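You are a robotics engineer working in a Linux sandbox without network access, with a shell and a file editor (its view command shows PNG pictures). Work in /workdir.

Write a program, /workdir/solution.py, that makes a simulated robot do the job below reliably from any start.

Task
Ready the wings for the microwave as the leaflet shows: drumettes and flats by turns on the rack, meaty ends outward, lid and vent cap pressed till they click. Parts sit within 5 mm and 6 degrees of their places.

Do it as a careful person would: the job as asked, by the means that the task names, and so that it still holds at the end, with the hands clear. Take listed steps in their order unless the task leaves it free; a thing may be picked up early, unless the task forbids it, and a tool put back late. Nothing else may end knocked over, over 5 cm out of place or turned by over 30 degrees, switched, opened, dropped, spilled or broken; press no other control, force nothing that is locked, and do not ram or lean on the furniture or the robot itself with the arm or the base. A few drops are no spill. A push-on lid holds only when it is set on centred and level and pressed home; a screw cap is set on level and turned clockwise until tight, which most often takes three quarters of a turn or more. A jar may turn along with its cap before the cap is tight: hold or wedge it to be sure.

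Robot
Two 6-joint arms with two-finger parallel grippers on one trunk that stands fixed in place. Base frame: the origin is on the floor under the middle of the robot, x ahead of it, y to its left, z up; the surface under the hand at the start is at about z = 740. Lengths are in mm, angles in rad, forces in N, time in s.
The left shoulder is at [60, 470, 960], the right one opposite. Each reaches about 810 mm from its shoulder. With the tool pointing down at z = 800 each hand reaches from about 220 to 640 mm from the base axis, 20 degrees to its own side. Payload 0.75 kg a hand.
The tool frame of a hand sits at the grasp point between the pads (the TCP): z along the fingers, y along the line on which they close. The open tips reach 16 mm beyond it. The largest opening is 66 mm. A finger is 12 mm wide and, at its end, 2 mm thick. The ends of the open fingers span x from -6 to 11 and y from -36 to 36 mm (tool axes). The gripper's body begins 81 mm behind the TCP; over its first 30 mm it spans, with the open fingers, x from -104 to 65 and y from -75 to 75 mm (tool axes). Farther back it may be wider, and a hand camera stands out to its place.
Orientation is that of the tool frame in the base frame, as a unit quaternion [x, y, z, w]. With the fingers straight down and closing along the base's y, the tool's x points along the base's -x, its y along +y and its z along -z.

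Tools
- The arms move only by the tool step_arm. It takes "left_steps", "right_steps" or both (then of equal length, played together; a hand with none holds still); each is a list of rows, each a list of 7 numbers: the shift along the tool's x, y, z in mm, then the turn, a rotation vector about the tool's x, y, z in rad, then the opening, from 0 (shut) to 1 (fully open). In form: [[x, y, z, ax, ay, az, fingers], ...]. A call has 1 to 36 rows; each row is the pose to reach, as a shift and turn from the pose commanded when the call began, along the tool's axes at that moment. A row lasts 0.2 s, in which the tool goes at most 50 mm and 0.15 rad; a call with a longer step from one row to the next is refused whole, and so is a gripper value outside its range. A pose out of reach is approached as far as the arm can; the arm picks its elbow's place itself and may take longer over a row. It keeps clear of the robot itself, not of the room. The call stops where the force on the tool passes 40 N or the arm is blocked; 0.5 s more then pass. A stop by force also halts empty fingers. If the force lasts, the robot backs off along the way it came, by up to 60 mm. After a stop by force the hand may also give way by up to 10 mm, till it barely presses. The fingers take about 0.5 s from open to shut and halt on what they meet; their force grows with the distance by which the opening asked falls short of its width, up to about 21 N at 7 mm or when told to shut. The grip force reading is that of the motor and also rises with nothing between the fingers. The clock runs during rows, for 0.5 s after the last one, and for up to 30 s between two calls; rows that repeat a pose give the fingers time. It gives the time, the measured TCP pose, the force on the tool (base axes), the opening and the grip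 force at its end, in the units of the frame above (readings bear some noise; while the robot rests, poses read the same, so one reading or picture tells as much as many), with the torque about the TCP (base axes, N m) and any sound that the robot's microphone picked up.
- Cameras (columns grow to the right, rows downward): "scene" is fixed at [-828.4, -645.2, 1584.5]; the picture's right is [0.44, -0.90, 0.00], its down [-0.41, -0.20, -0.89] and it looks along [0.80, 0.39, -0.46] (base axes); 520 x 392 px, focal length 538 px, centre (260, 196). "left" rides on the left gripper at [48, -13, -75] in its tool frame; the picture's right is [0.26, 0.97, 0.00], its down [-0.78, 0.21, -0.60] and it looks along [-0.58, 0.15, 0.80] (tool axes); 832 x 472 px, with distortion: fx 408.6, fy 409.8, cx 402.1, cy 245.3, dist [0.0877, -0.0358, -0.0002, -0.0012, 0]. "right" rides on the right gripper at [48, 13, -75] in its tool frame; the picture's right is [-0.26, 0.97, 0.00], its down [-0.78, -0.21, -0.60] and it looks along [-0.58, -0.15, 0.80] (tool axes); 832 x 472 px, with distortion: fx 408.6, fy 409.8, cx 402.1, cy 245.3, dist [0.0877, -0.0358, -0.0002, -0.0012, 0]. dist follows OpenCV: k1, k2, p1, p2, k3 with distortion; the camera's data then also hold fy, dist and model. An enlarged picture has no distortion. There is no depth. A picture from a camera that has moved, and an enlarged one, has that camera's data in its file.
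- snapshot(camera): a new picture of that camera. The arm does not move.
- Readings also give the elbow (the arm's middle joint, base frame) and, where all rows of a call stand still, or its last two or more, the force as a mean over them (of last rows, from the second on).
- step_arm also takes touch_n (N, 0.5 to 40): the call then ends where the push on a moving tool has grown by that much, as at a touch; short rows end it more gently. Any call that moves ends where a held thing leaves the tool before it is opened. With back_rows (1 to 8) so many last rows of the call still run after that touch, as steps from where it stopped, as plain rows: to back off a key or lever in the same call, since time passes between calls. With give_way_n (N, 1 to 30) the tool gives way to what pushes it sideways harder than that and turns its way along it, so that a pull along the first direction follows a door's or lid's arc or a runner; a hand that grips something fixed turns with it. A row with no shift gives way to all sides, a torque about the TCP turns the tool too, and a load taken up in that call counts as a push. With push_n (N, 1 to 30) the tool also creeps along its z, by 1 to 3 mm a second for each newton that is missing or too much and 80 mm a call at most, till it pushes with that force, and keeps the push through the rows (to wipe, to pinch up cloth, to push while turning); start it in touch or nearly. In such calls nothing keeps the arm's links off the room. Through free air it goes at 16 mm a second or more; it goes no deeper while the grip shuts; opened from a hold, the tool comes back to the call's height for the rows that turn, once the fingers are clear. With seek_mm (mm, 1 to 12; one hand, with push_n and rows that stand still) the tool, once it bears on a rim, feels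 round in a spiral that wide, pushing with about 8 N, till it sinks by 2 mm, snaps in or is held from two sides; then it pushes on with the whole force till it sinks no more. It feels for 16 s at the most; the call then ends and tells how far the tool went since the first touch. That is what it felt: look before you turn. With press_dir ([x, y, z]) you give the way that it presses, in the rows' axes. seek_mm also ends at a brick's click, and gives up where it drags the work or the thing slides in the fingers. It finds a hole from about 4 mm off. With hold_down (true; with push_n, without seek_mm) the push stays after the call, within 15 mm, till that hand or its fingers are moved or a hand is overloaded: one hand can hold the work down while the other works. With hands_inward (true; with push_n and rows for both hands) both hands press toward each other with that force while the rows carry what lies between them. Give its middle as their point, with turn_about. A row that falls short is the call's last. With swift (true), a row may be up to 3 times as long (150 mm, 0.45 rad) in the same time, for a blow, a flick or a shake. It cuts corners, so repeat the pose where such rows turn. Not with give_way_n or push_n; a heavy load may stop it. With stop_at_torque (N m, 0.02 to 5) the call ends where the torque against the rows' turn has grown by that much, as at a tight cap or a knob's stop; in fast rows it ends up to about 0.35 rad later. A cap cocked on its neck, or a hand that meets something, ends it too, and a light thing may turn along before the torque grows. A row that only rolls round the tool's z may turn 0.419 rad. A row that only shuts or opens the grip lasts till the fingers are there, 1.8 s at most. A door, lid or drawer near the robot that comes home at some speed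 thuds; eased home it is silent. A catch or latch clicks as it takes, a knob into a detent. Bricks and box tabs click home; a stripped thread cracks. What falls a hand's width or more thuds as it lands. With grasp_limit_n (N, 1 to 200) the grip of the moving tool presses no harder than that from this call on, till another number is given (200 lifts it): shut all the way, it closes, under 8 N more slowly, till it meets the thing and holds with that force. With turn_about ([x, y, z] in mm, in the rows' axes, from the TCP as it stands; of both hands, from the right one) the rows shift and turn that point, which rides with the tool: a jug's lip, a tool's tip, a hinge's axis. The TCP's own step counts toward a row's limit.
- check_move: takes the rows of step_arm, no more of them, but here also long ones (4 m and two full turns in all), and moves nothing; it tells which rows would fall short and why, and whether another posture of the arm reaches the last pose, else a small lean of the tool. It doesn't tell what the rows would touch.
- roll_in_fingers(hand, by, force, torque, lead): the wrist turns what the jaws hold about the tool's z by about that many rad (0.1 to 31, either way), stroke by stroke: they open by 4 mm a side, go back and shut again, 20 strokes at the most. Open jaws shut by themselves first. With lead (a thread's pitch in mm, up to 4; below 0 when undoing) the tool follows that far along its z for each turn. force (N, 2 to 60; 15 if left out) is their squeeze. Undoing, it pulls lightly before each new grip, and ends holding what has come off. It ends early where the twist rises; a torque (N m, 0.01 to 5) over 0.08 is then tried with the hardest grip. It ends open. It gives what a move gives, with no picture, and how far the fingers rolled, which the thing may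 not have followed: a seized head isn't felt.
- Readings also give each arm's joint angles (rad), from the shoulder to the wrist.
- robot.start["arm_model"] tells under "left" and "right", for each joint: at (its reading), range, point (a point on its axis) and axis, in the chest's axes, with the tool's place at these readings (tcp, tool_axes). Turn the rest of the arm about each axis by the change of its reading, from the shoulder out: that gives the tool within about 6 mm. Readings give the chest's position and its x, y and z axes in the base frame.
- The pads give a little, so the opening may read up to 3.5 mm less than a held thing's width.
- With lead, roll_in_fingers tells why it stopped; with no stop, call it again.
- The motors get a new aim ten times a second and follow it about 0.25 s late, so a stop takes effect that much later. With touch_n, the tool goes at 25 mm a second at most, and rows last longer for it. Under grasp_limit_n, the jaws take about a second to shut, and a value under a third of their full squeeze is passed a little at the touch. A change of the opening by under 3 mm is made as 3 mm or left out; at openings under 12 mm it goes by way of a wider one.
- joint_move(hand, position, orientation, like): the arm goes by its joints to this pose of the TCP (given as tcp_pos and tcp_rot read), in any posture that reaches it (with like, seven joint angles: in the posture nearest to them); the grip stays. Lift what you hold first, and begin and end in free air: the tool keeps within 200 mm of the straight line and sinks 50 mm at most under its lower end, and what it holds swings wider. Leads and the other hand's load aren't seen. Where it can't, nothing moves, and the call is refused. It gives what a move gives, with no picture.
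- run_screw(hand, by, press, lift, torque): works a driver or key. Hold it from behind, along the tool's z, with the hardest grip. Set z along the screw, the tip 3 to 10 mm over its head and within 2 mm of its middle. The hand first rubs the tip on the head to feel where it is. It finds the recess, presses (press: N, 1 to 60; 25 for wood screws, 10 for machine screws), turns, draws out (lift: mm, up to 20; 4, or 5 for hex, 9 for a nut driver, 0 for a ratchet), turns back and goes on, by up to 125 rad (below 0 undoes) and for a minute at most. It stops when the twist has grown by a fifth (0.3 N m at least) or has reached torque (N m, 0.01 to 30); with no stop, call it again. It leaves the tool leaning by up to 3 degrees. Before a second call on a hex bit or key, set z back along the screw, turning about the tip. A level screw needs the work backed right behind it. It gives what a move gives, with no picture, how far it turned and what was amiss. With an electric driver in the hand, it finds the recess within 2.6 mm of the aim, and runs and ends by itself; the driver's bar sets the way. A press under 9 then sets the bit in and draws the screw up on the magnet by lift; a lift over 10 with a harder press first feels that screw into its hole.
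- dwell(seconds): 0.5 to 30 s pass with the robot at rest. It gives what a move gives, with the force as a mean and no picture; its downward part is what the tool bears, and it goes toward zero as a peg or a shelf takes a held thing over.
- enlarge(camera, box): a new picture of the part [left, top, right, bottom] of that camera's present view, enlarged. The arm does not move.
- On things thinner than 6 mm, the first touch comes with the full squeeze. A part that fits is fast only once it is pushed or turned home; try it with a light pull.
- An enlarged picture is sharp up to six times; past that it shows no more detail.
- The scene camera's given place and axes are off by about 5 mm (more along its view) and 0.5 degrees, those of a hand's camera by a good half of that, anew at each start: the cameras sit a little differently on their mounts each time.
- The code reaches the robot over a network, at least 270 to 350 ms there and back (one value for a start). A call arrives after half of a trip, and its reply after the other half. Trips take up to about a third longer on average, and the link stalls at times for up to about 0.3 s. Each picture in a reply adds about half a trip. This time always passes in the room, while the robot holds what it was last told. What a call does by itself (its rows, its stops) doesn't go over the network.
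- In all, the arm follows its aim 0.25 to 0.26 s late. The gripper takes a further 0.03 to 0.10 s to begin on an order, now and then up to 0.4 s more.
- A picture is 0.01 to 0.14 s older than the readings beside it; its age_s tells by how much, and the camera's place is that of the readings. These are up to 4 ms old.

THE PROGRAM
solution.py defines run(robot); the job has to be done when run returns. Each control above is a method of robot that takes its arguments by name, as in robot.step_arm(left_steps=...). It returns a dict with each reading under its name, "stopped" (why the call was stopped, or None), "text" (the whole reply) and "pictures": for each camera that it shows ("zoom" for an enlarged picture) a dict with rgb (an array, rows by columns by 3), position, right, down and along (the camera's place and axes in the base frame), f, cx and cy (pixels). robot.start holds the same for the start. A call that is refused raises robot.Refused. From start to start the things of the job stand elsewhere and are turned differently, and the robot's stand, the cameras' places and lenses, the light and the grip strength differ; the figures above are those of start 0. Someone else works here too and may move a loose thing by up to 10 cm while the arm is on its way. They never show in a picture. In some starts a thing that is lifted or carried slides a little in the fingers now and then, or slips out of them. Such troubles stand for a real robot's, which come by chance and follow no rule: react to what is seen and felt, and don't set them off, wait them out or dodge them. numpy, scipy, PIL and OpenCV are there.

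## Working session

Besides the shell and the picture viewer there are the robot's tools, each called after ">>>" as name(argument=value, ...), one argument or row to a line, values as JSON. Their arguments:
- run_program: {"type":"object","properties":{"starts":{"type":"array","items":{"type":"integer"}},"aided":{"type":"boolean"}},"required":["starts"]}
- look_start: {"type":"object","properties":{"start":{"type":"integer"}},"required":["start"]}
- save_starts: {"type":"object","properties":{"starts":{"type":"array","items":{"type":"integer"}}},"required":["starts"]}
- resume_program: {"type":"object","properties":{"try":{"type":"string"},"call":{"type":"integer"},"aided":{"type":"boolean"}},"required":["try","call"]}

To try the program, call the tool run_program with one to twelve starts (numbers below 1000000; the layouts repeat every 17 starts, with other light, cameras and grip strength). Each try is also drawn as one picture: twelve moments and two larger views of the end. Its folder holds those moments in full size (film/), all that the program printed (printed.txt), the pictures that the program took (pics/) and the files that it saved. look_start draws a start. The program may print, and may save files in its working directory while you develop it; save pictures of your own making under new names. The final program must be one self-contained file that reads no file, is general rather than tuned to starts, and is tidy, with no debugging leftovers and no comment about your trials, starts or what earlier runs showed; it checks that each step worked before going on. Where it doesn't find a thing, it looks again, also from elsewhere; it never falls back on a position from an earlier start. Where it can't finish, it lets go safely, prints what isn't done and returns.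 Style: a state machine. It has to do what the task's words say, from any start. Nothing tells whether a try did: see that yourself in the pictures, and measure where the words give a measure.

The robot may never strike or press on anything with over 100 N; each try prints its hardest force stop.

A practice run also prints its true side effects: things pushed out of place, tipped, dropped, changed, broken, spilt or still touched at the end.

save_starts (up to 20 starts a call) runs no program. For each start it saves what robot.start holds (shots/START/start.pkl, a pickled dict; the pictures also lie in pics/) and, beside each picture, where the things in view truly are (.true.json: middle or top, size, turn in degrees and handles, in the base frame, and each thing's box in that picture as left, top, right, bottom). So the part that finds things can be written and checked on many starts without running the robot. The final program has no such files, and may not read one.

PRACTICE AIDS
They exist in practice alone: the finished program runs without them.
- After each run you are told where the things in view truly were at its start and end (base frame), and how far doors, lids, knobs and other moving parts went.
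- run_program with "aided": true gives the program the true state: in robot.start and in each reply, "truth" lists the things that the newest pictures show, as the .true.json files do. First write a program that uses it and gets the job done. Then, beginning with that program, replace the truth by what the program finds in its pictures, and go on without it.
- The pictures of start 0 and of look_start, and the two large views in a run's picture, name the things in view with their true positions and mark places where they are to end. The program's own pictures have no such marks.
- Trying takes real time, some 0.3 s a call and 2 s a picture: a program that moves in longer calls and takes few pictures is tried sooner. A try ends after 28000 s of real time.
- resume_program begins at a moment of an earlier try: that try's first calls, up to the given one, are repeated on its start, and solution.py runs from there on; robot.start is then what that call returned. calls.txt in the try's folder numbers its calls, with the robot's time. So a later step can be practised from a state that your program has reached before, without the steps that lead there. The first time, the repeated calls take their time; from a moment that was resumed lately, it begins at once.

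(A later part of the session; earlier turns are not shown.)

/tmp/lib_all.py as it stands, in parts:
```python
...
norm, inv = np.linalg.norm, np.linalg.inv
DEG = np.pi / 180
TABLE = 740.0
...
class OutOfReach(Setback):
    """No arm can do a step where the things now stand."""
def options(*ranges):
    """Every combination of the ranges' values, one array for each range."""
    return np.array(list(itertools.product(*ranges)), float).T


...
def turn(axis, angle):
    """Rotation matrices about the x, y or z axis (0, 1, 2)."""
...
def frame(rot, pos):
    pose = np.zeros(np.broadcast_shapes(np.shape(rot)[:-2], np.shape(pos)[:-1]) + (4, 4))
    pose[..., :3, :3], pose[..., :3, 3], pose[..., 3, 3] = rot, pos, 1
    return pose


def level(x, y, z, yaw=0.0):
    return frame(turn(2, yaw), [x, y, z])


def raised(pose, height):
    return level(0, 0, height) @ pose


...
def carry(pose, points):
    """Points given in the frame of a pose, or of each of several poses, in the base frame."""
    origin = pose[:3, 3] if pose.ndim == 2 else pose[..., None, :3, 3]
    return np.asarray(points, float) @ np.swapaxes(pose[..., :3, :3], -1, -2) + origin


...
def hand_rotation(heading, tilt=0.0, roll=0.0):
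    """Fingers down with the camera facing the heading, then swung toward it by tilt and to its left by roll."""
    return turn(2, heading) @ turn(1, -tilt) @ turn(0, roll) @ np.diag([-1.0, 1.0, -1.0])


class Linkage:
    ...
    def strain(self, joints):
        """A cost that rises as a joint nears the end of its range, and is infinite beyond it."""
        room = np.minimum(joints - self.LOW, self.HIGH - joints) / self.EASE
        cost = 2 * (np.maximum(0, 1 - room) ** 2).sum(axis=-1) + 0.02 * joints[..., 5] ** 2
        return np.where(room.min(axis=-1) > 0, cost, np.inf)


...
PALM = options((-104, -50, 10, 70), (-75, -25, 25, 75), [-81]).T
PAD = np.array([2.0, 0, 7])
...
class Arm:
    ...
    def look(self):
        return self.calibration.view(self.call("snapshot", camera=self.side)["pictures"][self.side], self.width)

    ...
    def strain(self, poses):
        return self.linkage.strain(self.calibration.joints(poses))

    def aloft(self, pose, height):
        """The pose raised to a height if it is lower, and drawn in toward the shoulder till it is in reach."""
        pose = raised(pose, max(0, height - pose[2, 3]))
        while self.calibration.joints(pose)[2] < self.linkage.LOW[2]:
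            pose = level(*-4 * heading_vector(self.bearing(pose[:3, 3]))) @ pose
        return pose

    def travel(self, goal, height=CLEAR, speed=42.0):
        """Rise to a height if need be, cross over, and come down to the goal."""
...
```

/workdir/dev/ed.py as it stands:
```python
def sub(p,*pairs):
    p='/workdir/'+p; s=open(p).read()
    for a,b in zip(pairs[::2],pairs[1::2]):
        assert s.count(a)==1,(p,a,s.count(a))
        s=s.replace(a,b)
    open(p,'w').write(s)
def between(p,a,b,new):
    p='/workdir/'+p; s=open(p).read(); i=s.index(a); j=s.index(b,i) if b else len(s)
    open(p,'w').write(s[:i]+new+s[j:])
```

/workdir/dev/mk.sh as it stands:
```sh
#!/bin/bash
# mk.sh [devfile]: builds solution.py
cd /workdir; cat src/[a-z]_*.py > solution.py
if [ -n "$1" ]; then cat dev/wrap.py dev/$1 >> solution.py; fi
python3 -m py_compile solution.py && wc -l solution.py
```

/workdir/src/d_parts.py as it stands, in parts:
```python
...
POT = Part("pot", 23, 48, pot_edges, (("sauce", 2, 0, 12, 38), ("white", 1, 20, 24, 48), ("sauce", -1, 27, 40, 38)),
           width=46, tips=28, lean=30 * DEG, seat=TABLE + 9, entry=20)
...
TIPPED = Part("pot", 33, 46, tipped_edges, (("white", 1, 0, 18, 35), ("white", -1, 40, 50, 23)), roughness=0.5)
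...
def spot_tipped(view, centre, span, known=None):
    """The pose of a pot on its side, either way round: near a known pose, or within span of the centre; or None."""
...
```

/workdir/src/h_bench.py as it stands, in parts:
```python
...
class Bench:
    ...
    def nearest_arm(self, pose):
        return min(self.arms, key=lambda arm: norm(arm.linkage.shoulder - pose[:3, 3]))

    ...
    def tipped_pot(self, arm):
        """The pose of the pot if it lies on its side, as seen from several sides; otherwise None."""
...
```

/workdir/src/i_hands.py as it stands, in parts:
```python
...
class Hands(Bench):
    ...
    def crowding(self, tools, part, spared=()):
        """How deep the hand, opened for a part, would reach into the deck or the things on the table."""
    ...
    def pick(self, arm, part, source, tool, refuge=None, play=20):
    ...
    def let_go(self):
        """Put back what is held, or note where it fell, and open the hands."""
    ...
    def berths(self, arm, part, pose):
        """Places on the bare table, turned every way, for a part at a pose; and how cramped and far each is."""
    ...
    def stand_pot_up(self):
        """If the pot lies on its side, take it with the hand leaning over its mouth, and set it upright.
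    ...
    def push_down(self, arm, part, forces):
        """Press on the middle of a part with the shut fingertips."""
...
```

```bash
cd /workdir; cat > /tmp/e.py <<'EOF'
exec(open('/workdir/dev/ed.py').read())
between('src/i_hands.py','    def stand_pot_up(self):','    def push_down(self','''    def stand_pot_up(self):
        """If the pot lies on its side, take it with the hand leaning over its mouth, and set it upright.

        Where there is no room for that, it is first carried, as it lies, to a place where there is.
        """
        lean, heading, tilt_left = options((0, 25, 33, 41), (0, 180), (0, 10, 20, 90)) * DEG
        holds = frame(hand_rotation(heading, -lean * np.cos(heading)), [6, 0, 22]) @ level(*-PAD)

        def effort(poses):
            low = carry(poses, PALM)[..., 2].min(axis=-1) < TABLE + 25
            return np.where(low, np.inf, arm.strain(poses)) + 0.5 * self.crowding(poses, POT, [POT])

        for _ in range(3):
            arm = self.nearest_arm(self.places[POT])
            lying = self.tipped_pot(arm)
            if lying is None:
                return
            self.places[POT], source = level(*lying[:3, 3]), lying @ frame(turn(1, np.pi / 2), [-24, 0, 23])
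            (places, cost), tools = self.berths(arm, TIPPED, lying), lying @ holds
            refuges = places[:, None] @ frame(turn(1, tilt_left), np.outer(6 * tilt_left + 1, [0, 0, 1]))
            later = effort(places[:, None] @ level(24, 0, 0) @ holds[(lean > 40 * DEG) & (tilt_left == 0)]).min(axis=1)
            cost = cost[:, None] + effort(tools) + effort(refuges @ inv(source) @ tools) + 6 * tilt_left
            cost[:, tilt_left > 45 * DEG] += later[:, None]
            if not np.isfinite(cost).any():
                raise OutOfReach("the pot has tipped over and cannot be stood up")
            best = np.unravel_index(np.argmin(cost), cost.shape)
            arm.travel(arm.aloft(raised(tools[best[1]], 60), 0))
            seen = spot_tipped(arm.look(), lying[:3, 3], 30, lying)
            if seen is not None:
                rolled_on = level(*(seen - lying)[:2, 3], 0)
                self.pick(arm, POT, rolled_on @ source, rolled_on @ tools[best[1]], refuges[best])
                self.let_go()

''')
EOF
python3 /tmp/e.py; sed -n '/def stand_pot_up/,/def push_down/p' src/i_hands.py | head -50; dev/mk.sh z9.py; cat dev/wrap.py
```

```text
    def stand_pot_up(self):
        """If the pot lies on its side, take it with the hand leaning over its mouth, and set it upright.

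        Where there is no room for that, it is first carried, as it lies, to a place where there is.
        """
        lean, heading, tilt_left = options((0, 25, 33, 41), (0, 180), (0, 10, 20, 90)) * DEG
        holds = frame(hand_rotation(heading, -lean * np.cos(heading)), [6, 0, 22]) @ level(*-PAD)

        def effort(poses):
            low = carry(poses, PALM)[..., 2].min(axis=-1) < TABLE + 25
            return np.where(low, np.inf, arm.strain(poses)) + 0.5 * self.crowding(poses, POT, [POT])

        for _ in range(3):
            arm = self.nearest_arm(self.places[POT])
            lying = self.tipped_pot(arm)
            if lying is None:
                return
            self.places[POT], source = level(*lying[:3, 3]), lying @ frame(turn(1, np.pi / 2), [-24, 0, 23])
            (places, cost), tools = self.berths(arm, TIPPED, lying), lying @ holds
            refuges = places[:, None] @ frame(turn(1, tilt_left), np.outer(6 * tilt_left + 1, [0, 0, 1]))
            later = effort(places[:, None] @ level(24, 0, 0) @ holds[(lean > 40 * DEG) & (tilt_left == 0)]).min(axis=1)
            cost = cost[:, None] + effort(tools) + effort(refuges @ inv(source) @ tools) + 6 * tilt_left
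            cost[:, tilt_left > 45 * DEG] += later[:, None]
            if not np.isfinite(cost).any():
                raise OutOfReach("the pot has tipped over and cannot be stood up")
            best = np.unravel_index(np.argmin(cost), cost.shape)
            arm.travel(arm.aloft(raised(tools[best[1]], 60), 0))
            seen = spot_tipped(arm.look(), lying[:3, 3], 30, lying)
            if seen is not None:
                rolled_on = level(*(seen - lying)[:2, 3], 0)
                self.pick(arm, POT, rolled_on @ source, rolled_on @ tools[best[1]], refuges[best])
                self.let_go()

    def push_down(self, arm, part, forces):
2125 solution.py


# ======== dev only
import pickle as _pk, time as _tm, traceback as _tb
np.set_printoptions(precision=2, suppress=True, linewidth=170)
class Logged:
    def __init__(s, robot):
        s._r=robot; s.start=robot.start; s.Refused=robot.Refused; s.log=[('start',None,s._strip(robot.start))]; s.truth={}; s.looks=[]; s.seen=[]
        s._truth(robot.start)
    def _strip(s,r):
        d={k:v for k,v in r.items() if k!='pictures'}
        d['pictures']={c:{k:v for k,v in p.items() if k!='rgb'} for c,p in r.get('pictures',{}).items()}
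        return d
    def _truth(s,r):
        if r.get('truth') is not None: s.seen=r['truth']; s.truth.update({t['name']:t for t in r['truth']})
    def __getattr__(s,name):
        def call(**k):
            try: r=getattr(s._r,name)(**k)
            except s.Refused as e:
                s.log.append((name,k,{'refused':str(e),'pictures':{}})); raise
            s.log.append((name,k,s._strip(r))); s._truth(r); return r
        return call
    def save(s): _pk.dump((s.log,s.looks),open('log.pkl','wb'))
def odd(reply):
    return [x for x in reply['text'].split('\n') if not x.startswith(('left_','right_','clock','chest','left joints','right joints','head '))]
NAMES={'dish':'round baking dish','rack':'crisping rack','pot':'sauce pot','lid':'sauce pot lid','cap':'vent cap','cover':'splash cover','drumette':'barbecue drumette','flat':'honey wing flat'}
UN=np.repeat([DEG,1,DEG,1,DEG],[6,3,3,1,2])
def spy(cls,name,fn):
    f=getattr(cls,name)
    def g(*a,**k):
        r=f(*a,**k); fn(r,*a,**k); return r
    setattr(cls,name,g)
def tru(r,part,near=None):
    ts=[t for t in r.seen if t['name']==NAMES[part.name]] or ([r.truth[NAMES[part.name]]] if NAMES[part.name] in r.truth and near is None else [])
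    if not ts: return None
    t=ts[0] if near is None else min(ts,key=lambda t:norm(np.array(t['centre'][:2])-near[:2]))
    return np.array([*t['centre'][:2],t['foot_top_z'][0],t['yaw'],t['tilt']])
def watch(r):
    def rec(v,arm): r.looks.append(dict(call=len(r.log)-1,side=arm.side,error=arm.calibration.error.copy(),doubt=arm.calibration.doubt.copy(),swing=arm.calibration.swing,width=arm.width)); v.n=len(r.looks)-1
    spy(Arm,'look',rec)
def restore(robot,run,call):
    """a Job as it was in an earlier aided run"""
    log,looks=_pk.load(open('/workdir/runs/'+run+'/log.pkl','rb')); now=robot.start
    r=Logged(robot); r.start=log[0][2]
    from PIL import Image
    for h in ('left','right'): r.start['pictures'][h]['rgb']=np.array(Image.open('/workdir/runs/'+run+'/pics/000_%s.png'%h).convert('RGB'))
    pass; r.log[0]=log[0]; watch(r); J=Job(r); H=J.hands
    cur=r.dwell(seconds=.5)
    for a in H.arms:
        l=[x for x in looks if x['side']==a.side and x['call']<=call][-1]; c=a.calibration
        c.error,c.doubt,c.swing=l['error'],l['doubt'],l['swing']; c.sightings=[None]*9; a.take_in(cur); a.command=a.reading; a.get_in_step()
    H.learn=lambda arm,view,part,fit,foot,u:fit.pose
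    T={}
    for n,k,x in log[:call]: T.update({t['name']:t for t in x.get('truth') or []})
    for p in (DISH,RACK,POT,LID,COVER,CAP):
        t=T[NAMES[p.name]]; H.places[p]=level(*t['centre'][:2],t['foot_top_z'][0],np.radians(t['yaw']))
        if p is not DISH and apart(H.places[p],H.places[DISH])<20: H.platter.append(p); H.places[p][2,3]=p.seat
    return r,J,H
```

>>> run_program(
  starts=[57,58],
  aided=true,
)

```text
start 57: the program ran to its end; ended at 1901 s after 909 calls; force stops 0; side effects: cook pot broken; picture: runs/046_start57/film.png
truly, at the start (base frame, mm): round baking dish middle [583.0, -77.0, 755.0], turned -75.0 degrees; crisping rack middle [688.0, 242.0, 752.0], turned -73.0 degrees; barbecue drumette middle [375.0, 356.0, 762.0], turned 1.0 degrees; honey wing flat middle [465.0, 288.0, 760.0], turned -6.0 degrees; barbecue drumette middle [365.0, 165.0, 762.0], turned 175.0 degrees; honey wing flat middle [462.0, 224.0, 760.0], turned -1.0 degrees; barbecue drumette middle [370.0, 292.0, 762.0], turned -180.0 degrees; honey wing flat middle [467.0, 352.0, 760.0], turned -8.0 degrees; barbecue drumette middle [369.0, 228.0, 762.0], turned 2.0 degrees; honey wing flat middle [460.0, 160.0, 760.0], turned 173.0 degrees; sauce pot middle [332.0, -544.0, 764.0], turned -23.0 degrees; splash cover middle [582.0, -423.0, 787.0], turned 177.0 degrees; sauce pot lid middle [372.0, -129.0, 751.0], turned 31.0 degrees; vent cap middle [361.0, -443.0, 748.0], turned -80.0 degrees; wing pan middle [417.0, 258.0, 747.0], turned -93.0 degrees
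truly, at the end (base frame, mm): round baking dish middle [542.0, -62.0, 755.0], turned -76.0 degrees; crisping rack middle [539.0, -60.0, 757.0], turned -63.0 degrees; barbecue drumette middle [375.0, 356.0, 762.0], turned 1.0 degrees; honey wing flat middle [465.0, 288.0, 760.0], turned -6.0 degrees; barbecue drumette middle [365.0, 165.0, 762.0], turned 175.0 degrees; honey wing flat middle [462.0, 224.0, 760.0], turned -1.0 degrees; barbecue drumette middle [370.0, 292.0, 762.0], turned -180.0 degrees; honey wing flat middle [467.0, 352.0, 760.0], turned -8.0 degrees; barbecue drumette middle [369.0, 228.0, 762.0], turned 2.0 degrees; honey wing flat middle [460.0, 160.0, 760.0], turned 173.0 degrees; splash cover middle [582.0, -423.0, 787.0], turned 177.0 degrees; sauce pot lid middle [372.0, -129.0, 751.0], turned 31.0 degrees; vent cap middle [361.0, -443.0, 748.0], turned -80.0 degrees; wing pan middle [417.0, 258.0, 747.0], turned -93.0 degrees
drop rack u 0.29 [657. 155. 740. -73.   0.] off dish 246
rack in the dish: injected
drop pot u 0.00 [  7333.  -2497. -60019.      0.     45.] off dish 7217
sauce pot in the hub: injected
sauce pot in the hub: the pot is not to be seen
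sauce pot in the hub: the pot is not to be seen
sauce pot in the hub: the pot is not to be seen
sauce pot in the hub: the pot is not to be seen
sauce pot in the hub: the pot is not to be seen
sauce pot in the hub: the pot is not to be seen
sauce pot in the hub: the pot is not to be seen
sauce pot in the hub: the pot is not to be seen
sauce pot in the hub: the pot is not to be seen
Not done: sauce pot in the hub, lid clicked on, dish in reach, cover on the dish, vent cap clicked on
calls 910 looks 251 clock 1900.8 1857.3

start 58: the program ran to its end; ended at 2636 s after 1410 calls; force stops 0; side effects: none; picture: runs/046_start58/film.png
truly, at the start (base frame, mm): round baking dish middle [406.0, -82.0, 755.0], turned 89.0 degrees; crisping rack middle [676.0, 185.0, 752.0], turned -81.0 degrees; barbecue drumette middle [298.0, 330.0, 762.0], turned 7.0 degrees; honey wing flat middle [394.0, 272.0, 760.0], turned 0.0 degrees; barbecue drumette middle [307.0, 139.0, 762.0], turned -179.0 degrees; honey wing flat middle [397.0, 208.0, 760.0], turned 5.0 degrees; barbecue drumette middle [300.0, 267.0, 762.0], turned -174.0 degrees; honey wing flat middle [391.0, 336.0, 760.0], turned -2.0 degrees; barbecue drumette middle [305.0, 202.0, 762.0], turned 8.0 degrees; honey wing flat middle [402.0, 144.0, 760.0], turned 179.0 degrees; sauce pot middle [283.0, -341.0, 764.0], turned -84.0 degrees; splash cover middle [568.0, -363.0, 787.0], turned -91.0 degrees; sauce pot lid middle [369.0, -341.0, 751.0], turned 59.0 degrees; vent cap middle [380.0, -440.0, 748.0], turned 57.0 degrees; wing pan middle [349.0, 237.0, 747.0], turned -87.0 degrees
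truly, at the end (base frame, mm): round baking dish middle [371.0, -34.0, 755.0], turned 88.0 degrees; crisping rack middle [374.0, -34.0, 757.0], turned -82.0 degrees; barbecue drumette middle [298.0, 330.0, 762.0], turned 7.0 degrees; honey wing flat middle [394.0, 272.0, 760.0], turned 0.0 degrees; barbecue drumette middle [307.0, 139.0, 762.0], turned -179.0 degrees; honey wing flat middle [397.0, 208.0, 760.0], turned 5.0 degrees; barbecue drumette middle [300.0, 267.0, 762.0], turned -174.0 degrees; honey wing flat middle [391.0, 336.0, 760.0], turned -2.0 degrees; barbecue drumette middle [305.0, 202.0, 762.0], turned 8.0 degrees; honey wing flat middle [402.0, 144.0, 760.0], turned 179.0 degrees; sauce pot middle [374.0, -33.0, 773.0], turned 105.0 degrees; splash cover middle [373.0, -33.0, 809.0], turned -90.0 degrees; sauce pot lid middle [374.0, -33.0, 802.0], turned 59.0 degrees; vent cap middle [404.0, -98.0, 839.0], turned 10.0 degrees; wing pan middle [349.0, 237.0, 747.0], turned -87.0 degrees
drop rack u 0.98 [370. -35. 745. -82.   0.] off dish 13
rack in the dish: injected
drop pot u 0.63 [ 319. -231.  732.  -18.   90.] off dish 196
sauce pot in the hub: injected
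drop lid u 0.42 [ 400. -224.  740.   59.    0.] off dish 190
lid clicked on: injected
drop cover u 0.00 [ 565. -364.  740.  -90.    0.] off dish 384
cover on the dish: injected
drop cap u 0.99 [407. -95. 830.  12. 180.] off dish 73
vent cap clicked on: injected
vent cap clicked on: the cap does not find its place
vent cap clicked on: the cap does not find its place
vent cap clicked on: the cap does not find its place
vent cap clicked on: the cap has slid too far in the fingers
vent cap clicked on: the cap has slid too far in the fingers
vent cap clicked on: the cap does not find its place
vent cap clicked on: the cap does not find its place
vent cap clicked on: the cap does not find its place
vent cap clicked on: the cap does not find its place
Not done: vent cap clicked on
calls 1411 looks 346 clock 935.2 2636.3
```

```bash
cd /workdir; grep -n -E "STATE|SETBACK|INJECTED|BERTHS|held pot" runs/046_start58/trace.txt | sed -n 1,40p | cut -c1-170; grep -n -B6 -A3 "INJECTED DROP pot" runs/046_start57/trace.txt | cut -c1-200; dev/mk.sh z1.py
```

```text
1:0 L-1 STATE looking round cpu 1
30:83 L22 STATE dish in reach cpu 8
41:127 L31 STATE rack in the dish cpu 11
48:156 L36 INJECTED DROP rack u 0.98 [370. -35. 745. -82.   0.]
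49:156 L36 SETBACK injected
50:160 L36 STATE rack in the dish cpu 14
66:200 L45 STATE sauce pot in the hub cpu 18
71:214 L48   held pot [ 9.9  0.4 45. ] [ 273.3 -343.9  740. ] err [-9.7 -1.9 -0. ] yaw -7.2 tilt 0.1/0 0.66/61 0.78/73 w 44.2
72:221 L49 INJECTED DROP pot u 0.63 [ 319. -231.  732.  -18.   90.]
73:221 L49 SETBACK injected
74:225 L49 STATE sauce pot in the hub cpu 20
76:256 L57 BERTHS right 540
78:266 L59   held pot [-29.3   0.4   6. ] [ 316.3 -208.6  761.1] err [-2.7 22.4 29.1] yaw 9.0 tilt 90.1/90 0.46/39 0.06/5 0.87/72 0.93/77 0.08/7 0.23/19 0.37/22 0.34/18 0
80:308 L67 BERTHS right 432
82:318 L69   held pot [27.9  0.4 22.8] [ 430.6 -570.2  761.1] err [ 3.6 18.8 29.1] yaw 7.9 tilt 89.3/90 0.11/9 0.72/58 0.80/65 0.44/36 0.08/7 0.25/21 0.10/6 0.07/4 0.04/3
88:345 L73   held pot [18.8  0.4 42. ] [606.4 -85.  739.7] err [-10.6   1.   -0.3] yaw 20.6 tilt 0.2/0 0.60/60 0.68/67 w 44.9
89:350 L74   held pot [18.8  0.4 42. ] [357.5 -39.3 794.5] err [-9.5 -0.3 -0.5] yaw 20.3 tilt 0.2/0 0.55/54 0.56/55 w 44.9
91:352 L75   held pot [18.8  0.4 42. ] [358.5 -40.4 771.6] err [-10.5  -1.4  -0.4] yaw 20.5 tilt 0.3/0 0.57/56 0.58/57 w 44.9
93:357 L76   held pot [18.8  0.4 42. ] [359.9 -39.5 748.8] err [-9.1 -0.5 -0.2] yaw 20.9 tilt 0.3/0 0.63/62 0.63/62 w 44.9
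97:364 L77 STATE lid clicked on cpu 34
104:384 L81 INJECTED DROP lid u 0.42 [ 400. -224.  740.   59.    0.]
105:384 L81 SETBACK injected
106:388 L81 STATE lid clicked on cpu 35
138:445 L96 STATE dish in reach cpu 40
144:461 L100 STATE cover on the dish cpu 42
151:481 L104 INJECTED DROP cover u 0.00 [ 565. -364.  740.  -90.    0.]
152:481 L104 SETBACK injected
153:485 L104 STATE cover on the dish cpu 42
167:516 L111 STATE vent cap clicked on cpu 44
177:547 L119 INJECTED DROP cap u 0.99 [407. -95. 830.  12. 180.]
178:547 L119 SETBACK injected
179:551 L119 STATE vent cap clicked on cpu 47
227:625 L143 SETBACK the cap does not find its place
228:633 L143 STATE vent cap clicked on cpu 53
280:717 L169 SETBACK the cap does not find its place
281:725 L169 STATE vent cap clicked on cpu 61
329:804 L193 SETBACK the cap does not find its place
330:812 L193 STATE vent cap clicked on cpu 69
378:909 L218 SETBACK the cap has slid too far in the fingers
379:917 L218 STATE vent cap clicked on cpu 77
77-249 L56   sight right pot [ 333.  -544.5  740. ] err [ 1.  -0.5  0. ] yaw -22.0 tilt 0.0/0 0.97/139
78-253 L57   sight right pot [ 333.1 -544.1  740. ] err [ 1.1 -0.1  0. ] yaw -22.0 tilt 0.0/0 0.90/130
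79-253 L57 approach right pot tool [ 333. -544.  786.] lean 17 q [-0.46  0.47  2.11  0.43  0.71 -2.3 ]
80-259 L57  reached [ 0.18  0.18  0.59  0.14 -0.05  0.38]
81-262 L58   held pot [12.  -1.  44.7] [ 334.7 -542.6  740.1] err [1.7 1.4 0.1] yaw 22.5 tilt 0.0/0 0.86/87 0.84/85 w 44.5
82-266 L58   !! heard: crash, thud
83:268 L59 INJECTED DROP pot u 0.00 [  7333.  -2497. -60019.      0.     45.]
84-268 L59 SETBACK injected
85-272 L59 STATE sauce pot in the hub cpu 21
86-275 L60   sight right pot None 0.00/0
2111 solution.py
```

>>> run_program(
  starts=[59,60,61,62,63,64],
  aided=true,
)

```text
start 59: the program ran to its end; ended at 2014 s after 920 calls; force stops 0; side effects: none; picture: runs/047_start59/film.png
truly, at the start (base frame, mm): round baking dish middle [592.0, -115.0, 755.0], turned -164.0 degrees; crisping rack middle [734.0, 224.0, 752.0], turned 176.0 degrees; barbecue drumette middle [436.0, 349.0, 762.0], turned 5.0 degrees; honey wing flat middle [530.0, 287.0, 760.0], turned -2.0 degrees; barbecue drumette middle [438.0, 158.0, 762.0], turned 179.0 degrees; honey wing flat middle [531.0, 223.0, 760.0], turned 3.0 degrees; barbecue drumette middle [436.0, 286.0, 762.0], turned -176.0 degrees; honey wing flat middle [529.0, 351.0, 760.0], turned -4.0 degrees; barbecue drumette middle [438.0, 221.0, 762.0], turned 6.0 degrees; honey wing flat middle [533.0, 159.0, 760.0], turned 177.0 degrees; sauce pot middle [384.0, -173.0, 764.0], turned 144.0 degrees; splash cover middle [655.0, -467.0, 787.0], turned 11.0 degrees; sauce pot lid middle [433.0, -375.0, 751.0], turned 41.0 degrees; vent cap middle [410.0, -553.0, 748.0], turned -108.0 degrees; wing pan middle [484.0, 254.0, 747.0], turned -89.0 degrees
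truly, at the end (base frame, mm): round baking dish middle [454.0, -52.0, 755.0], turned -168.0 degrees; crisping rack middle [455.0, -52.0, 757.0], turned 173.0 degrees; barbecue drumette middle [447.0, -124.0, 767.0], turned 83.0 degrees; honey wing flat middle [399.0, -97.0, 765.0], turned 38.0 degrees; barbecue drumette middle [464.0, 19.0, 767.0], turned -98.0 degrees; honey wing flat middle [509.0, -11.0, 765.0], turned -141.0 degrees; barbecue drumette middle [383.0, -42.0, 767.0], turned -7.0 degrees; honey wing flat middle [500.0, -111.0, 765.0], turned 128.0 degrees; barbecue drumette middle [527.0, -60.0, 767.0], turned 176.0 degrees; honey wing flat middle [410.0, 4.0, 765.0], turned -51.0 degrees; sauce pot middle [455.0, -53.0, 773.0], turned 143.0 degrees; splash cover middle [454.0, -53.0, 809.0], turned 11.0 degrees; sauce pot lid middle [455.0, -53.0, 802.0], turned 39.0 degrees; vent cap middle [454.0, -53.0, 854.0], turned -52.0 degrees; wing pan middle [484.0, 254.0, 747.0], turned -89.0 degrees
The wings are ready for the microwave.
calls 921 looks 193 clock 1865.0 2013.4

start 60: the program ran to its end; ended at 1537 s after 685 calls; force stops 0; side effects: none; picture: runs/047_start60/film.png
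truly, at the start (base frame, mm): round baking dish middle [440.0, 10.0, 755.0], turned -86.0 degrees; crisping rack middle [666.0, 307.0, 752.0], turned -76.0 degrees; barbecue drumette middle [309.0, 432.0, 762.0], turned 9.0 degrees; honey wing flat middle [407.0, 376.0, 760.0], turned 2.0 degrees; barbecue drumette middle [323.0, 241.0, 762.0], turned -177.0 degrees; honey wing flat middle [412.0, 312.0, 760.0], turned 7.0 degrees; barbecue drumette middle [313.0, 369.0, 762.0], turned -172.0 degrees; honey wing flat middle [402.0, 440.0, 760.0], turned 0.0 degrees; barbecue drumette middle [320.0, 304.0, 762.0], turned 10.0 degrees; honey wing flat middle [418.0, 248.0, 760.0], turned -179.0 degrees; sauce pot middle [303.0, -173.0, 764.0], turned 60.0 degrees; splash cover middle [555.0, -359.0, 787.0], turned 91.0 degrees; sauce pot lid middle [374.0, -291.0, 751.0], turned 169.0 degrees; vent cap middle [350.0, -439.0, 748.0], turned -100.0 degrees; wing pan middle [363.0, 340.0, 747.0], turned -85.0 degrees
truly, at the end (base frame, mm): round baking dish middle [379.0, 5.0, 755.0], turned -86.0 degrees; crisping rack middle [381.0, 6.0, 757.0], turned -77.0 degrees; barbecue drumette middle [397.0, -66.0, 767.0], turned 104.0 degrees; honey wing flat middle [419.0, 67.0, 765.0], turned -120.0 degrees; barbecue drumette middle [453.0, 22.0, 767.0], turned -165.0 degrees; honey wing flat middle [320.0, 43.0, 765.0], turned -30.0 degrees; barbecue drumette middle [364.0, 74.0, 767.0], turned -76.0 degrees; honey wing flat middle [343.0, -54.0, 765.0], turned 59.0 degrees; barbecue drumette middle [311.0, -11.0, 767.0], turned 14.0 degrees; honey wing flat middle [440.0, -30.0, 765.0], turned 150.0 degrees; sauce pot middle [381.0, 7.0, 773.0], turned 62.0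 degrees; splash cover middle [380.0, 7.0, 809.0], turned 92.0 degrees; sauce pot lid middle [381.0, 7.0, 802.0], turned 175.0 degrees; vent cap middle [380.0, 7.0, 854.0], turned 12.0 degrees; wing pan middle [363.0, 340.0, 747.0], turned -85.0 degrees
flats on the rack: the left arm stopped: stopped in row 12 (left hand): the held thing left the tool; the commanded pose is now the measured one
flats on the rack: the left arm stopped: stopped in row 5 (left hand): the held thing left the tool; the commanded pose is now the measured one
The wings are ready for the microwave.
calls 686 looks 142 clock 1389.9 1536.5

start 61: the program ran to its end; ended at 1452 s after 658 calls; force stops 0; side effects: none; picture: runs/047_start61/film.png
truly, at the start (base frame, mm): round baking dish middle [587.0, -41.0, 755.0], turned -178.0 degrees; crisping rack middle [700.0, 278.0, 752.0], turned -90.0 degrees; barbecue drumette middle [295.0, 419.0, 762.0], turned 5.0 degrees; honey wing flat middle [389.0, 357.0, 760.0], turned -2.0 degrees; barbecue drumette middle [296.0, 227.0, 762.0], turned 179.0 degrees; honey wing flat middle [390.0, 292.0, 760.0], turned 3.0 degrees; barbecue drumette middle [295.0, 355.0, 762.0], turned -176.0 degrees; honey wing flat middle [388.0, 421.0, 760.0], turned -4.0 degrees; barbecue drumette middle [297.0, 291.0, 762.0], turned 6.0 degrees; honey wing flat middle [392.0, 228.0, 760.0], turned 177.0 degrees; sauce pot middle [314.0, -103.0, 764.0], turned -15.0 degrees; splash cover middle [531.0, -348.0, 787.0], turned -102.0 degrees; sauce pot lid middle [320.0, -242.0, 751.0], turned -154.0 degrees; vent cap middle [300.0, -374.0, 748.0], turned -42.0 degrees; wing pan middle [343.0, 324.0, 747.0], turned -89.0 degrees
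truly, at the end (base frame, mm): round baking dish middle [363.0, 32.0, 755.0], turned -176.0 degrees; crisping rack middle [361.0, 31.0, 757.0], turned -90.0 degrees; barbecue drumette middle [361.0, -40.0, 767.0], turned 92.0 degrees; honey wing flat middle [410.0, 80.0, 765.0], turned -134.0 degrees; barbecue drumette middle [432.0, 31.0, 767.0], turned 179.0 degrees; honey wing flat middle [309.0, 81.0, 765.0], turned -43.0 degrees; barbecue drumette middle [361.0, 104.0, 767.0], turned -89.0 degrees; honey wing flat middle [311.0, -20.0, 765.0], turned 49.0 degrees; barbecue drumette middle [290.0, 30.0, 767.0], turned 2.0 degrees; honey wing flat middle [413.0, -20.0, 765.0], turned 137.0 degrees; sauce pot middle [361.0, 30.0, 773.0], turned -15.0 degrees; splash cover middle [363.0, 32.0, 809.0], turned -105.0 degrees; sauce pot lid middle [361.0, 30.0, 802.0], turned -87.0 degrees; vent cap middle [363.0, 32.0, 854.0], turned 127.0 degrees; wing pan middle [343.0, 324.0, 747.0], turned -89.0 degrees
The wings are ready for the microwave.
calls 659 looks 146 clock 1301.3 1451.6

start 62: the program ran to its end; ended at 1856 s after 843 calls; force stops 0; side effects: none; picture: runs/047_start62/film.png
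truly, at the start (base frame, mm): round baking dish middle [552.0, -84.0, 755.0], turned -175.0 degrees; crisping rack middle [658.0, 195.0, 752.0], turned -90.0 degrees; barbecue drumette middle [378.0, 341.0, 762.0], turned -2.0 degrees; honey wing flat middle [465.0, 268.0, 760.0], turned -9.0 degrees; barbecue drumette middle [359.0, 150.0, 762.0], turned 172.0 degrees; honey wing flat middle [458.0, 205.0, 760.0], turned -4.0 degrees; barbecue drumette middle [371.0, 278.0, 762.0], turned 177.0 degrees; honey wing flat middle [471.0, 332.0, 760.0], turned -11.0 degrees; barbecue drumette middle [366.0, 213.0, 762.0], turned -1.0 degrees; honey wing flat middle [453.0, 140.0, 760.0], turned 170.0 degrees; sauce pot middle [314.0, -34.0, 764.0], turned -33.0 degrees; splash cover middle [603.0, -364.0, 787.0], turned -90.0 degrees; sauce pot lid middle [336.0, -203.0, 751.0], turned -63.0 degrees; vent cap middle [372.0, -424.0, 748.0], turned 43.0 degrees; wing pan middle [415.0, 241.0, 747.0], turned -96.0 degrees
truly, at the end (base frame, mm): round baking dish middle [418.0, -44.0, 755.0], turned -178.0 degrees; crisping rack middle [417.0, -41.0, 757.0], turned -119.0 degrees; barbecue drumette middle [479.0, -76.0, 767.0], turned 151.0 degrees; honey wing flat middle [486.0, -22.0, 765.0], turned -163.0 degrees; barbecue drumette middle [355.0, -6.0, 767.0], turned -29.0 degrees; honey wing flat middle [349.0, -60.0, 765.0], turned 17.0 degrees; barbecue drumette middle [452.0, 22.0, 767.0], turned -118.0 degrees; honey wing flat middle [436.0, -107.0, 765.0], turned 106.0 degrees; barbecue drumette middle [383.0, -104.0, 767.0], turned 62.0 degrees; honey wing flat middle [398.0, 29.0, 765.0], turned -74.0 degrees; sauce pot middle [417.0, -40.0, 773.0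], turned -36.0 degrees; splash cover middle [419.0, -45.0, 809.0], turned -85.0 degrees; sauce pot lid middle [417.0, -40.0, 802.0], turned -61.0 degrees; vent cap middle [419.0, -45.0, 854.0], turned 42.0 degrees; wing pan middle [415.0, 241.0, 747.0], turned -96.0 degrees
The wings are ready for the microwave.
calls 844 looks 184 clock 1714.5 1856.3

start 63: the program ran to its end; ended at 1903 s after 856 calls; force stops 0; side effects: none; picture: runs/047_start63/film.png
truly, at the start (base frame, mm): round baking dish middle [554.0, -233.0, 755.0], turned 99.0 degrees; crisping rack middle [675.0, 159.0, 752.0], turned -94.0 degrees; barbecue drumette middle [344.0, 255.0, 762.0], turned 7.0 degrees; honey wing flat middle [440.0, 196.0, 760.0], turned 0.0 degrees; barbecue drumette middle [352.0, 64.0, 762.0], turned -179.0 degrees; honey wing flat middle [443.0, 132.0, 760.0], turned 5.0 degrees; barbecue drumette middle [346.0, 192.0, 762.0], turned -174.0 degrees; honey wing flat middle [437.0, 260.0, 760.0], turned -2.0 degrees; barbecue drumette middle [350.0, 127.0, 762.0], turned 8.0 degrees; honey wing flat middle [447.0, 68.0, 760.0], turned 179.0 degrees; sauce pot middle [360.0, -260.0, 764.0], turned -39.0 degrees; splash cover middle [552.0, -572.0, 787.0], turned -97.0 degrees; sauce pot lid middle [354.0, -447.0, 751.0], turned 69.0 degrees; vent cap middle [339.0, -542.0, 748.0], turned 136.0 degrees; wing pan middle [395.0, 162.0, 747.0], turned -87.0 degrees
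truly, at the end (base frame, mm): round baking dish middle [410.0, -109.0, 755.0], turned 100.0 degrees; crisping rack middle [409.0, -110.0, 757.0], turned -126.0 degrees; barbecue drumette middle [452.0, -52.0, 767.0], turned -125.0 degrees; honey wing flat middle [480.0, -99.0, 765.0], turned -171.0 degrees; barbecue drumette middle [466.0, -153.0, 767.0], turned 146.0 degrees; honey wing flat middle [337.0, -121.0, 765.0], turned 9.0 degrees; barbecue drumette middle [350.0, -69.0, 767.0], turned -34.0 degrees; honey wing flat middle [421.0, -180.0, 765.0], turned 100.0 degrees; barbecue drumette middle [365.0, -169.0, 767.0], turned 55.0 degrees; honey wing flat middle [396.0, -39.0, 765.0], turned -79.0 degrees; sauce pot middle [409.0, -110.0, 773.0], turned -39.0 degrees; splash cover middle [411.0, -110.0, 809.0], turned -98.0 degrees; sauce pot lid middle [409.0, -110.0, 802.0], turned 69.0 degrees; vent cap middle [411.0, -110.0, 854.0], turned 135.0 degrees; wing pan middle [395.0, 162.0, 747.0], turned -87.0 degrees
The wings are ready for the microwave.
calls 857 looks 176 clock 1760.6 1902.6

start 64: the program ran to its end; ended at 1676 s after 786 calls; force stops 0; side effects: none; picture: runs/047_start64/film.png
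truly, at the start (base frame, mm): round baking dish middle [513.0, -52.0, 755.0], turned -83.0 degrees; crisping rack middle [658.0, 240.0, 752.0], turned -90.0 degrees; barbecue drumette middle [380.0, 368.0, 762.0], turned 2.0 degrees; honey wing flat middle [471.0, 302.0, 760.0], turned -5.0 degrees; barbecue drumette middle [373.0, 177.0, 762.0], turned 176.0 degrees; honey wing flat middle [469.0, 238.0, 760.0], turned 0.0 degrees; barbecue drumette middle [377.0, 305.0, 762.0], turned -179.0 degrees; honey wing flat middle [473.0, 366.0, 760.0], turned -7.0 degrees; barbecue drumette middle [376.0, 240.0, 762.0], turned 3.0 degrees; honey wing flat middle [468.0, 174.0, 760.0], turned 174.0 degrees; sauce pot middle [422.0, -246.0, 764.0], turned 121.0 degrees; splash cover middle [624.0, -339.0, 787.0], turned 0.0 degrees; sauce pot lid middle [340.0, -240.0, 751.0], turned -175.0 degrees; vent cap middle [379.0, -476.0, 748.0], turned -10.0 degrees; wing pan middle [423.0, 271.0, 747.0], turned -92.0 degrees
truly, at the end (base frame, mm): round baking dish middle [415.0, -34.0, 755.0], turned -85.0 degrees; crisping rack middle [414.0, -34.0, 757.0], turned -91.0 degrees; barbecue drumette middle [414.0, -105.0, 767.0], turned 91.0 degrees; honey wing flat middle [363.0, -85.0, 765.0], turned 46.0 degrees; barbecue drumette middle [414.0, 37.0, 767.0], turned -91.0 degrees; honey wing flat middle [364.0, 17.0, 765.0], turned -45.0 degrees; barbecue drumette middle [342.0, -34.0, 767.0], turned 0.0 degrees; honey wing flat middle [463.0, -86.0, 765.0], turned 136.0 degrees; barbecue drumette middle [486.0, -35.0, 767.0], turned 180.0 degrees; honey wing flat middle [466.0, 15.0, 765.0], turned -135.0 degrees; sauce pot middle [414.0, -34.0, 773.0], turned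 118.0 degrees; splash cover middle [415.0, -34.0, 809.0], turned -1.0 degrees; sauce pot lid middle [414.0, -34.0, 802.0], turned -174.0 degrees; vent cap middle [415.0, -34.0, 854.0], turned -9.0 degrees; wing pan middle [423.0, 271.0, 747.0], turned -92.0 degrees
The wings are ready for the microwave.
calls 787 looks 169 clock 1546.3 1675.8
```

```bash
cd /workdir; python3 dev/chk.py 047; cat dev/chk.py
```

```text
047_start59 rack 1.0/z757 pot 1.0/z773 lid 0.0/z802 cover 1.0/z809 cap 0.0/z854 | bhbhbhbh 01234567 off 2.0 1.3 1.7 3.3 1.7 3.3 0.6 1.3 yaw 0 0 0 0 3 1 -1 1 z 765,767
047_start60 rack 2.2/z757 pot 1.0/z773 lid 0.0/z802 cover 2.2/z809 cap 0.0/z854 | bhbhbhbh 01234567 off 2.8 2.0 2.8 0.9 1.6 1.0 1.3 0.4 yaw 1 2 2 2 1 2 1 1 z 765,767
047_start61 rack 2.2/z757 pot 1.0/z773 lid 0.0/z802 cover 0.0/z809 cap 0.0/z854 | bhbhbhbh 01234567 off 0.0 2.0 0.0 1.7 2.0 1.8 1.0 0.8 yaw 2 2 -1 1 1 2 2 4 z 765,767
047_start62 rack 3.2/z757 pot 1.0/z773 lid 0.0/z802 cover 1.4/z809 cap 0.0/z854 | bhbhbhbh 01234567 off 1.0 2.3 0.6 0.9 1.1 1.8 0.6 0.6 yaw 1 0 0 1 1 0 0 1 z 765,767
047_start63 rack 1.4/z757 pot 0.0/z773 lid 0.0/z802 cover 1.4/z809 cap 0.0/z854 | bhbhbhbh 01234567 off 2.8 0.9 1.3 0.9 1.4 2.1 1.7 1.9 yaw 1 1 2 0 1 2 2 0 z 765,767
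047_start64 rack 1.0/z757 pot 0.0/z773 lid 0.0/z802 cover 0.0/z809 cap 0.0/z854 | bhbhbhbh 01234567 off 1.2 1.0 1.0 1.0 1.2 0.7 1.6 1.7 yaw 2 2 1 1 0 1 1 2 z 765,767
import pickle,glob,sys,numpy as np,re
def judge(T):
    g=lambda n:[t for t in T if t['name']==n]
    one=lambda n:g(n)[0] if g(n) else None
    rack,dish=one('crisping rack'),one('round baking dish'); s=''
    d=lambda a,b:'-' if a is None or b is None else '%.1f/z%d'%(np.hypot(*(np.array(a['centre'][:2])-b['centre'][:2])),a['centre'][2])
    s+='rack %s pot %s lid %s cover %s cap %s'%(d(rack,dish),d(one('sauce pot'),rack),d(one('sauce pot lid'),one('sauce pot')),d(one('splash cover'),dish),d(one('vent cap'),one('splash cover')))
    W=[]
    for n in ('barbecue drumette','honey wing flat'):
        for t in g(n):
            v=np.array(t['centre'][:2])-rack['centre'][:2]; k=round((np.degrees(np.arctan2(v[1],v[0]))-rack['yaw'])/45); a=np.radians(rack['yaw']+45*k)
            W.append((k%8,n[0],np.hypot(*(v-71*np.array([np.cos(a),np.sin(a)]))),(t['yaw']-np.degrees(a))%360-180,t['centre'][2]))
    W.sort(); 
    return s+' | '+''.join(w[1] for w in W)+' '+''.join(str(w[0]) for w in W)+' off '+' '.join('%.1f'%w[2] for w in W)+' yaw '+' '.join('%d'%round(w[3]) for w in W)+' z '+','.join(sorted({'%d'%w[4] for w in W}))
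if __name__=='__main__':
  for d in sorted(glob.glob('/workdir/runs/'+sys.argv[1]+'*')):
    log,looks=pickle.load(open(d+'/log.pkl','rb')); Ts=[r['truth'] for n,k,r in log if r.get('truth')]
    T={}; wings=[]
    for t in Ts:
        w=[x for x in t if 'wing flat' in x['name'] or 'drumette' in x['name']]
        if len(w)==8 and any(x['name']=='crisping rack' for x in t): wings=w; rack=[x for x in t if x['name']=='crisping rack'][0]
        T.update({x['name']:x for x in t if x not in w})
    print(d[-11:],judge(list(T.values())+wings))
```

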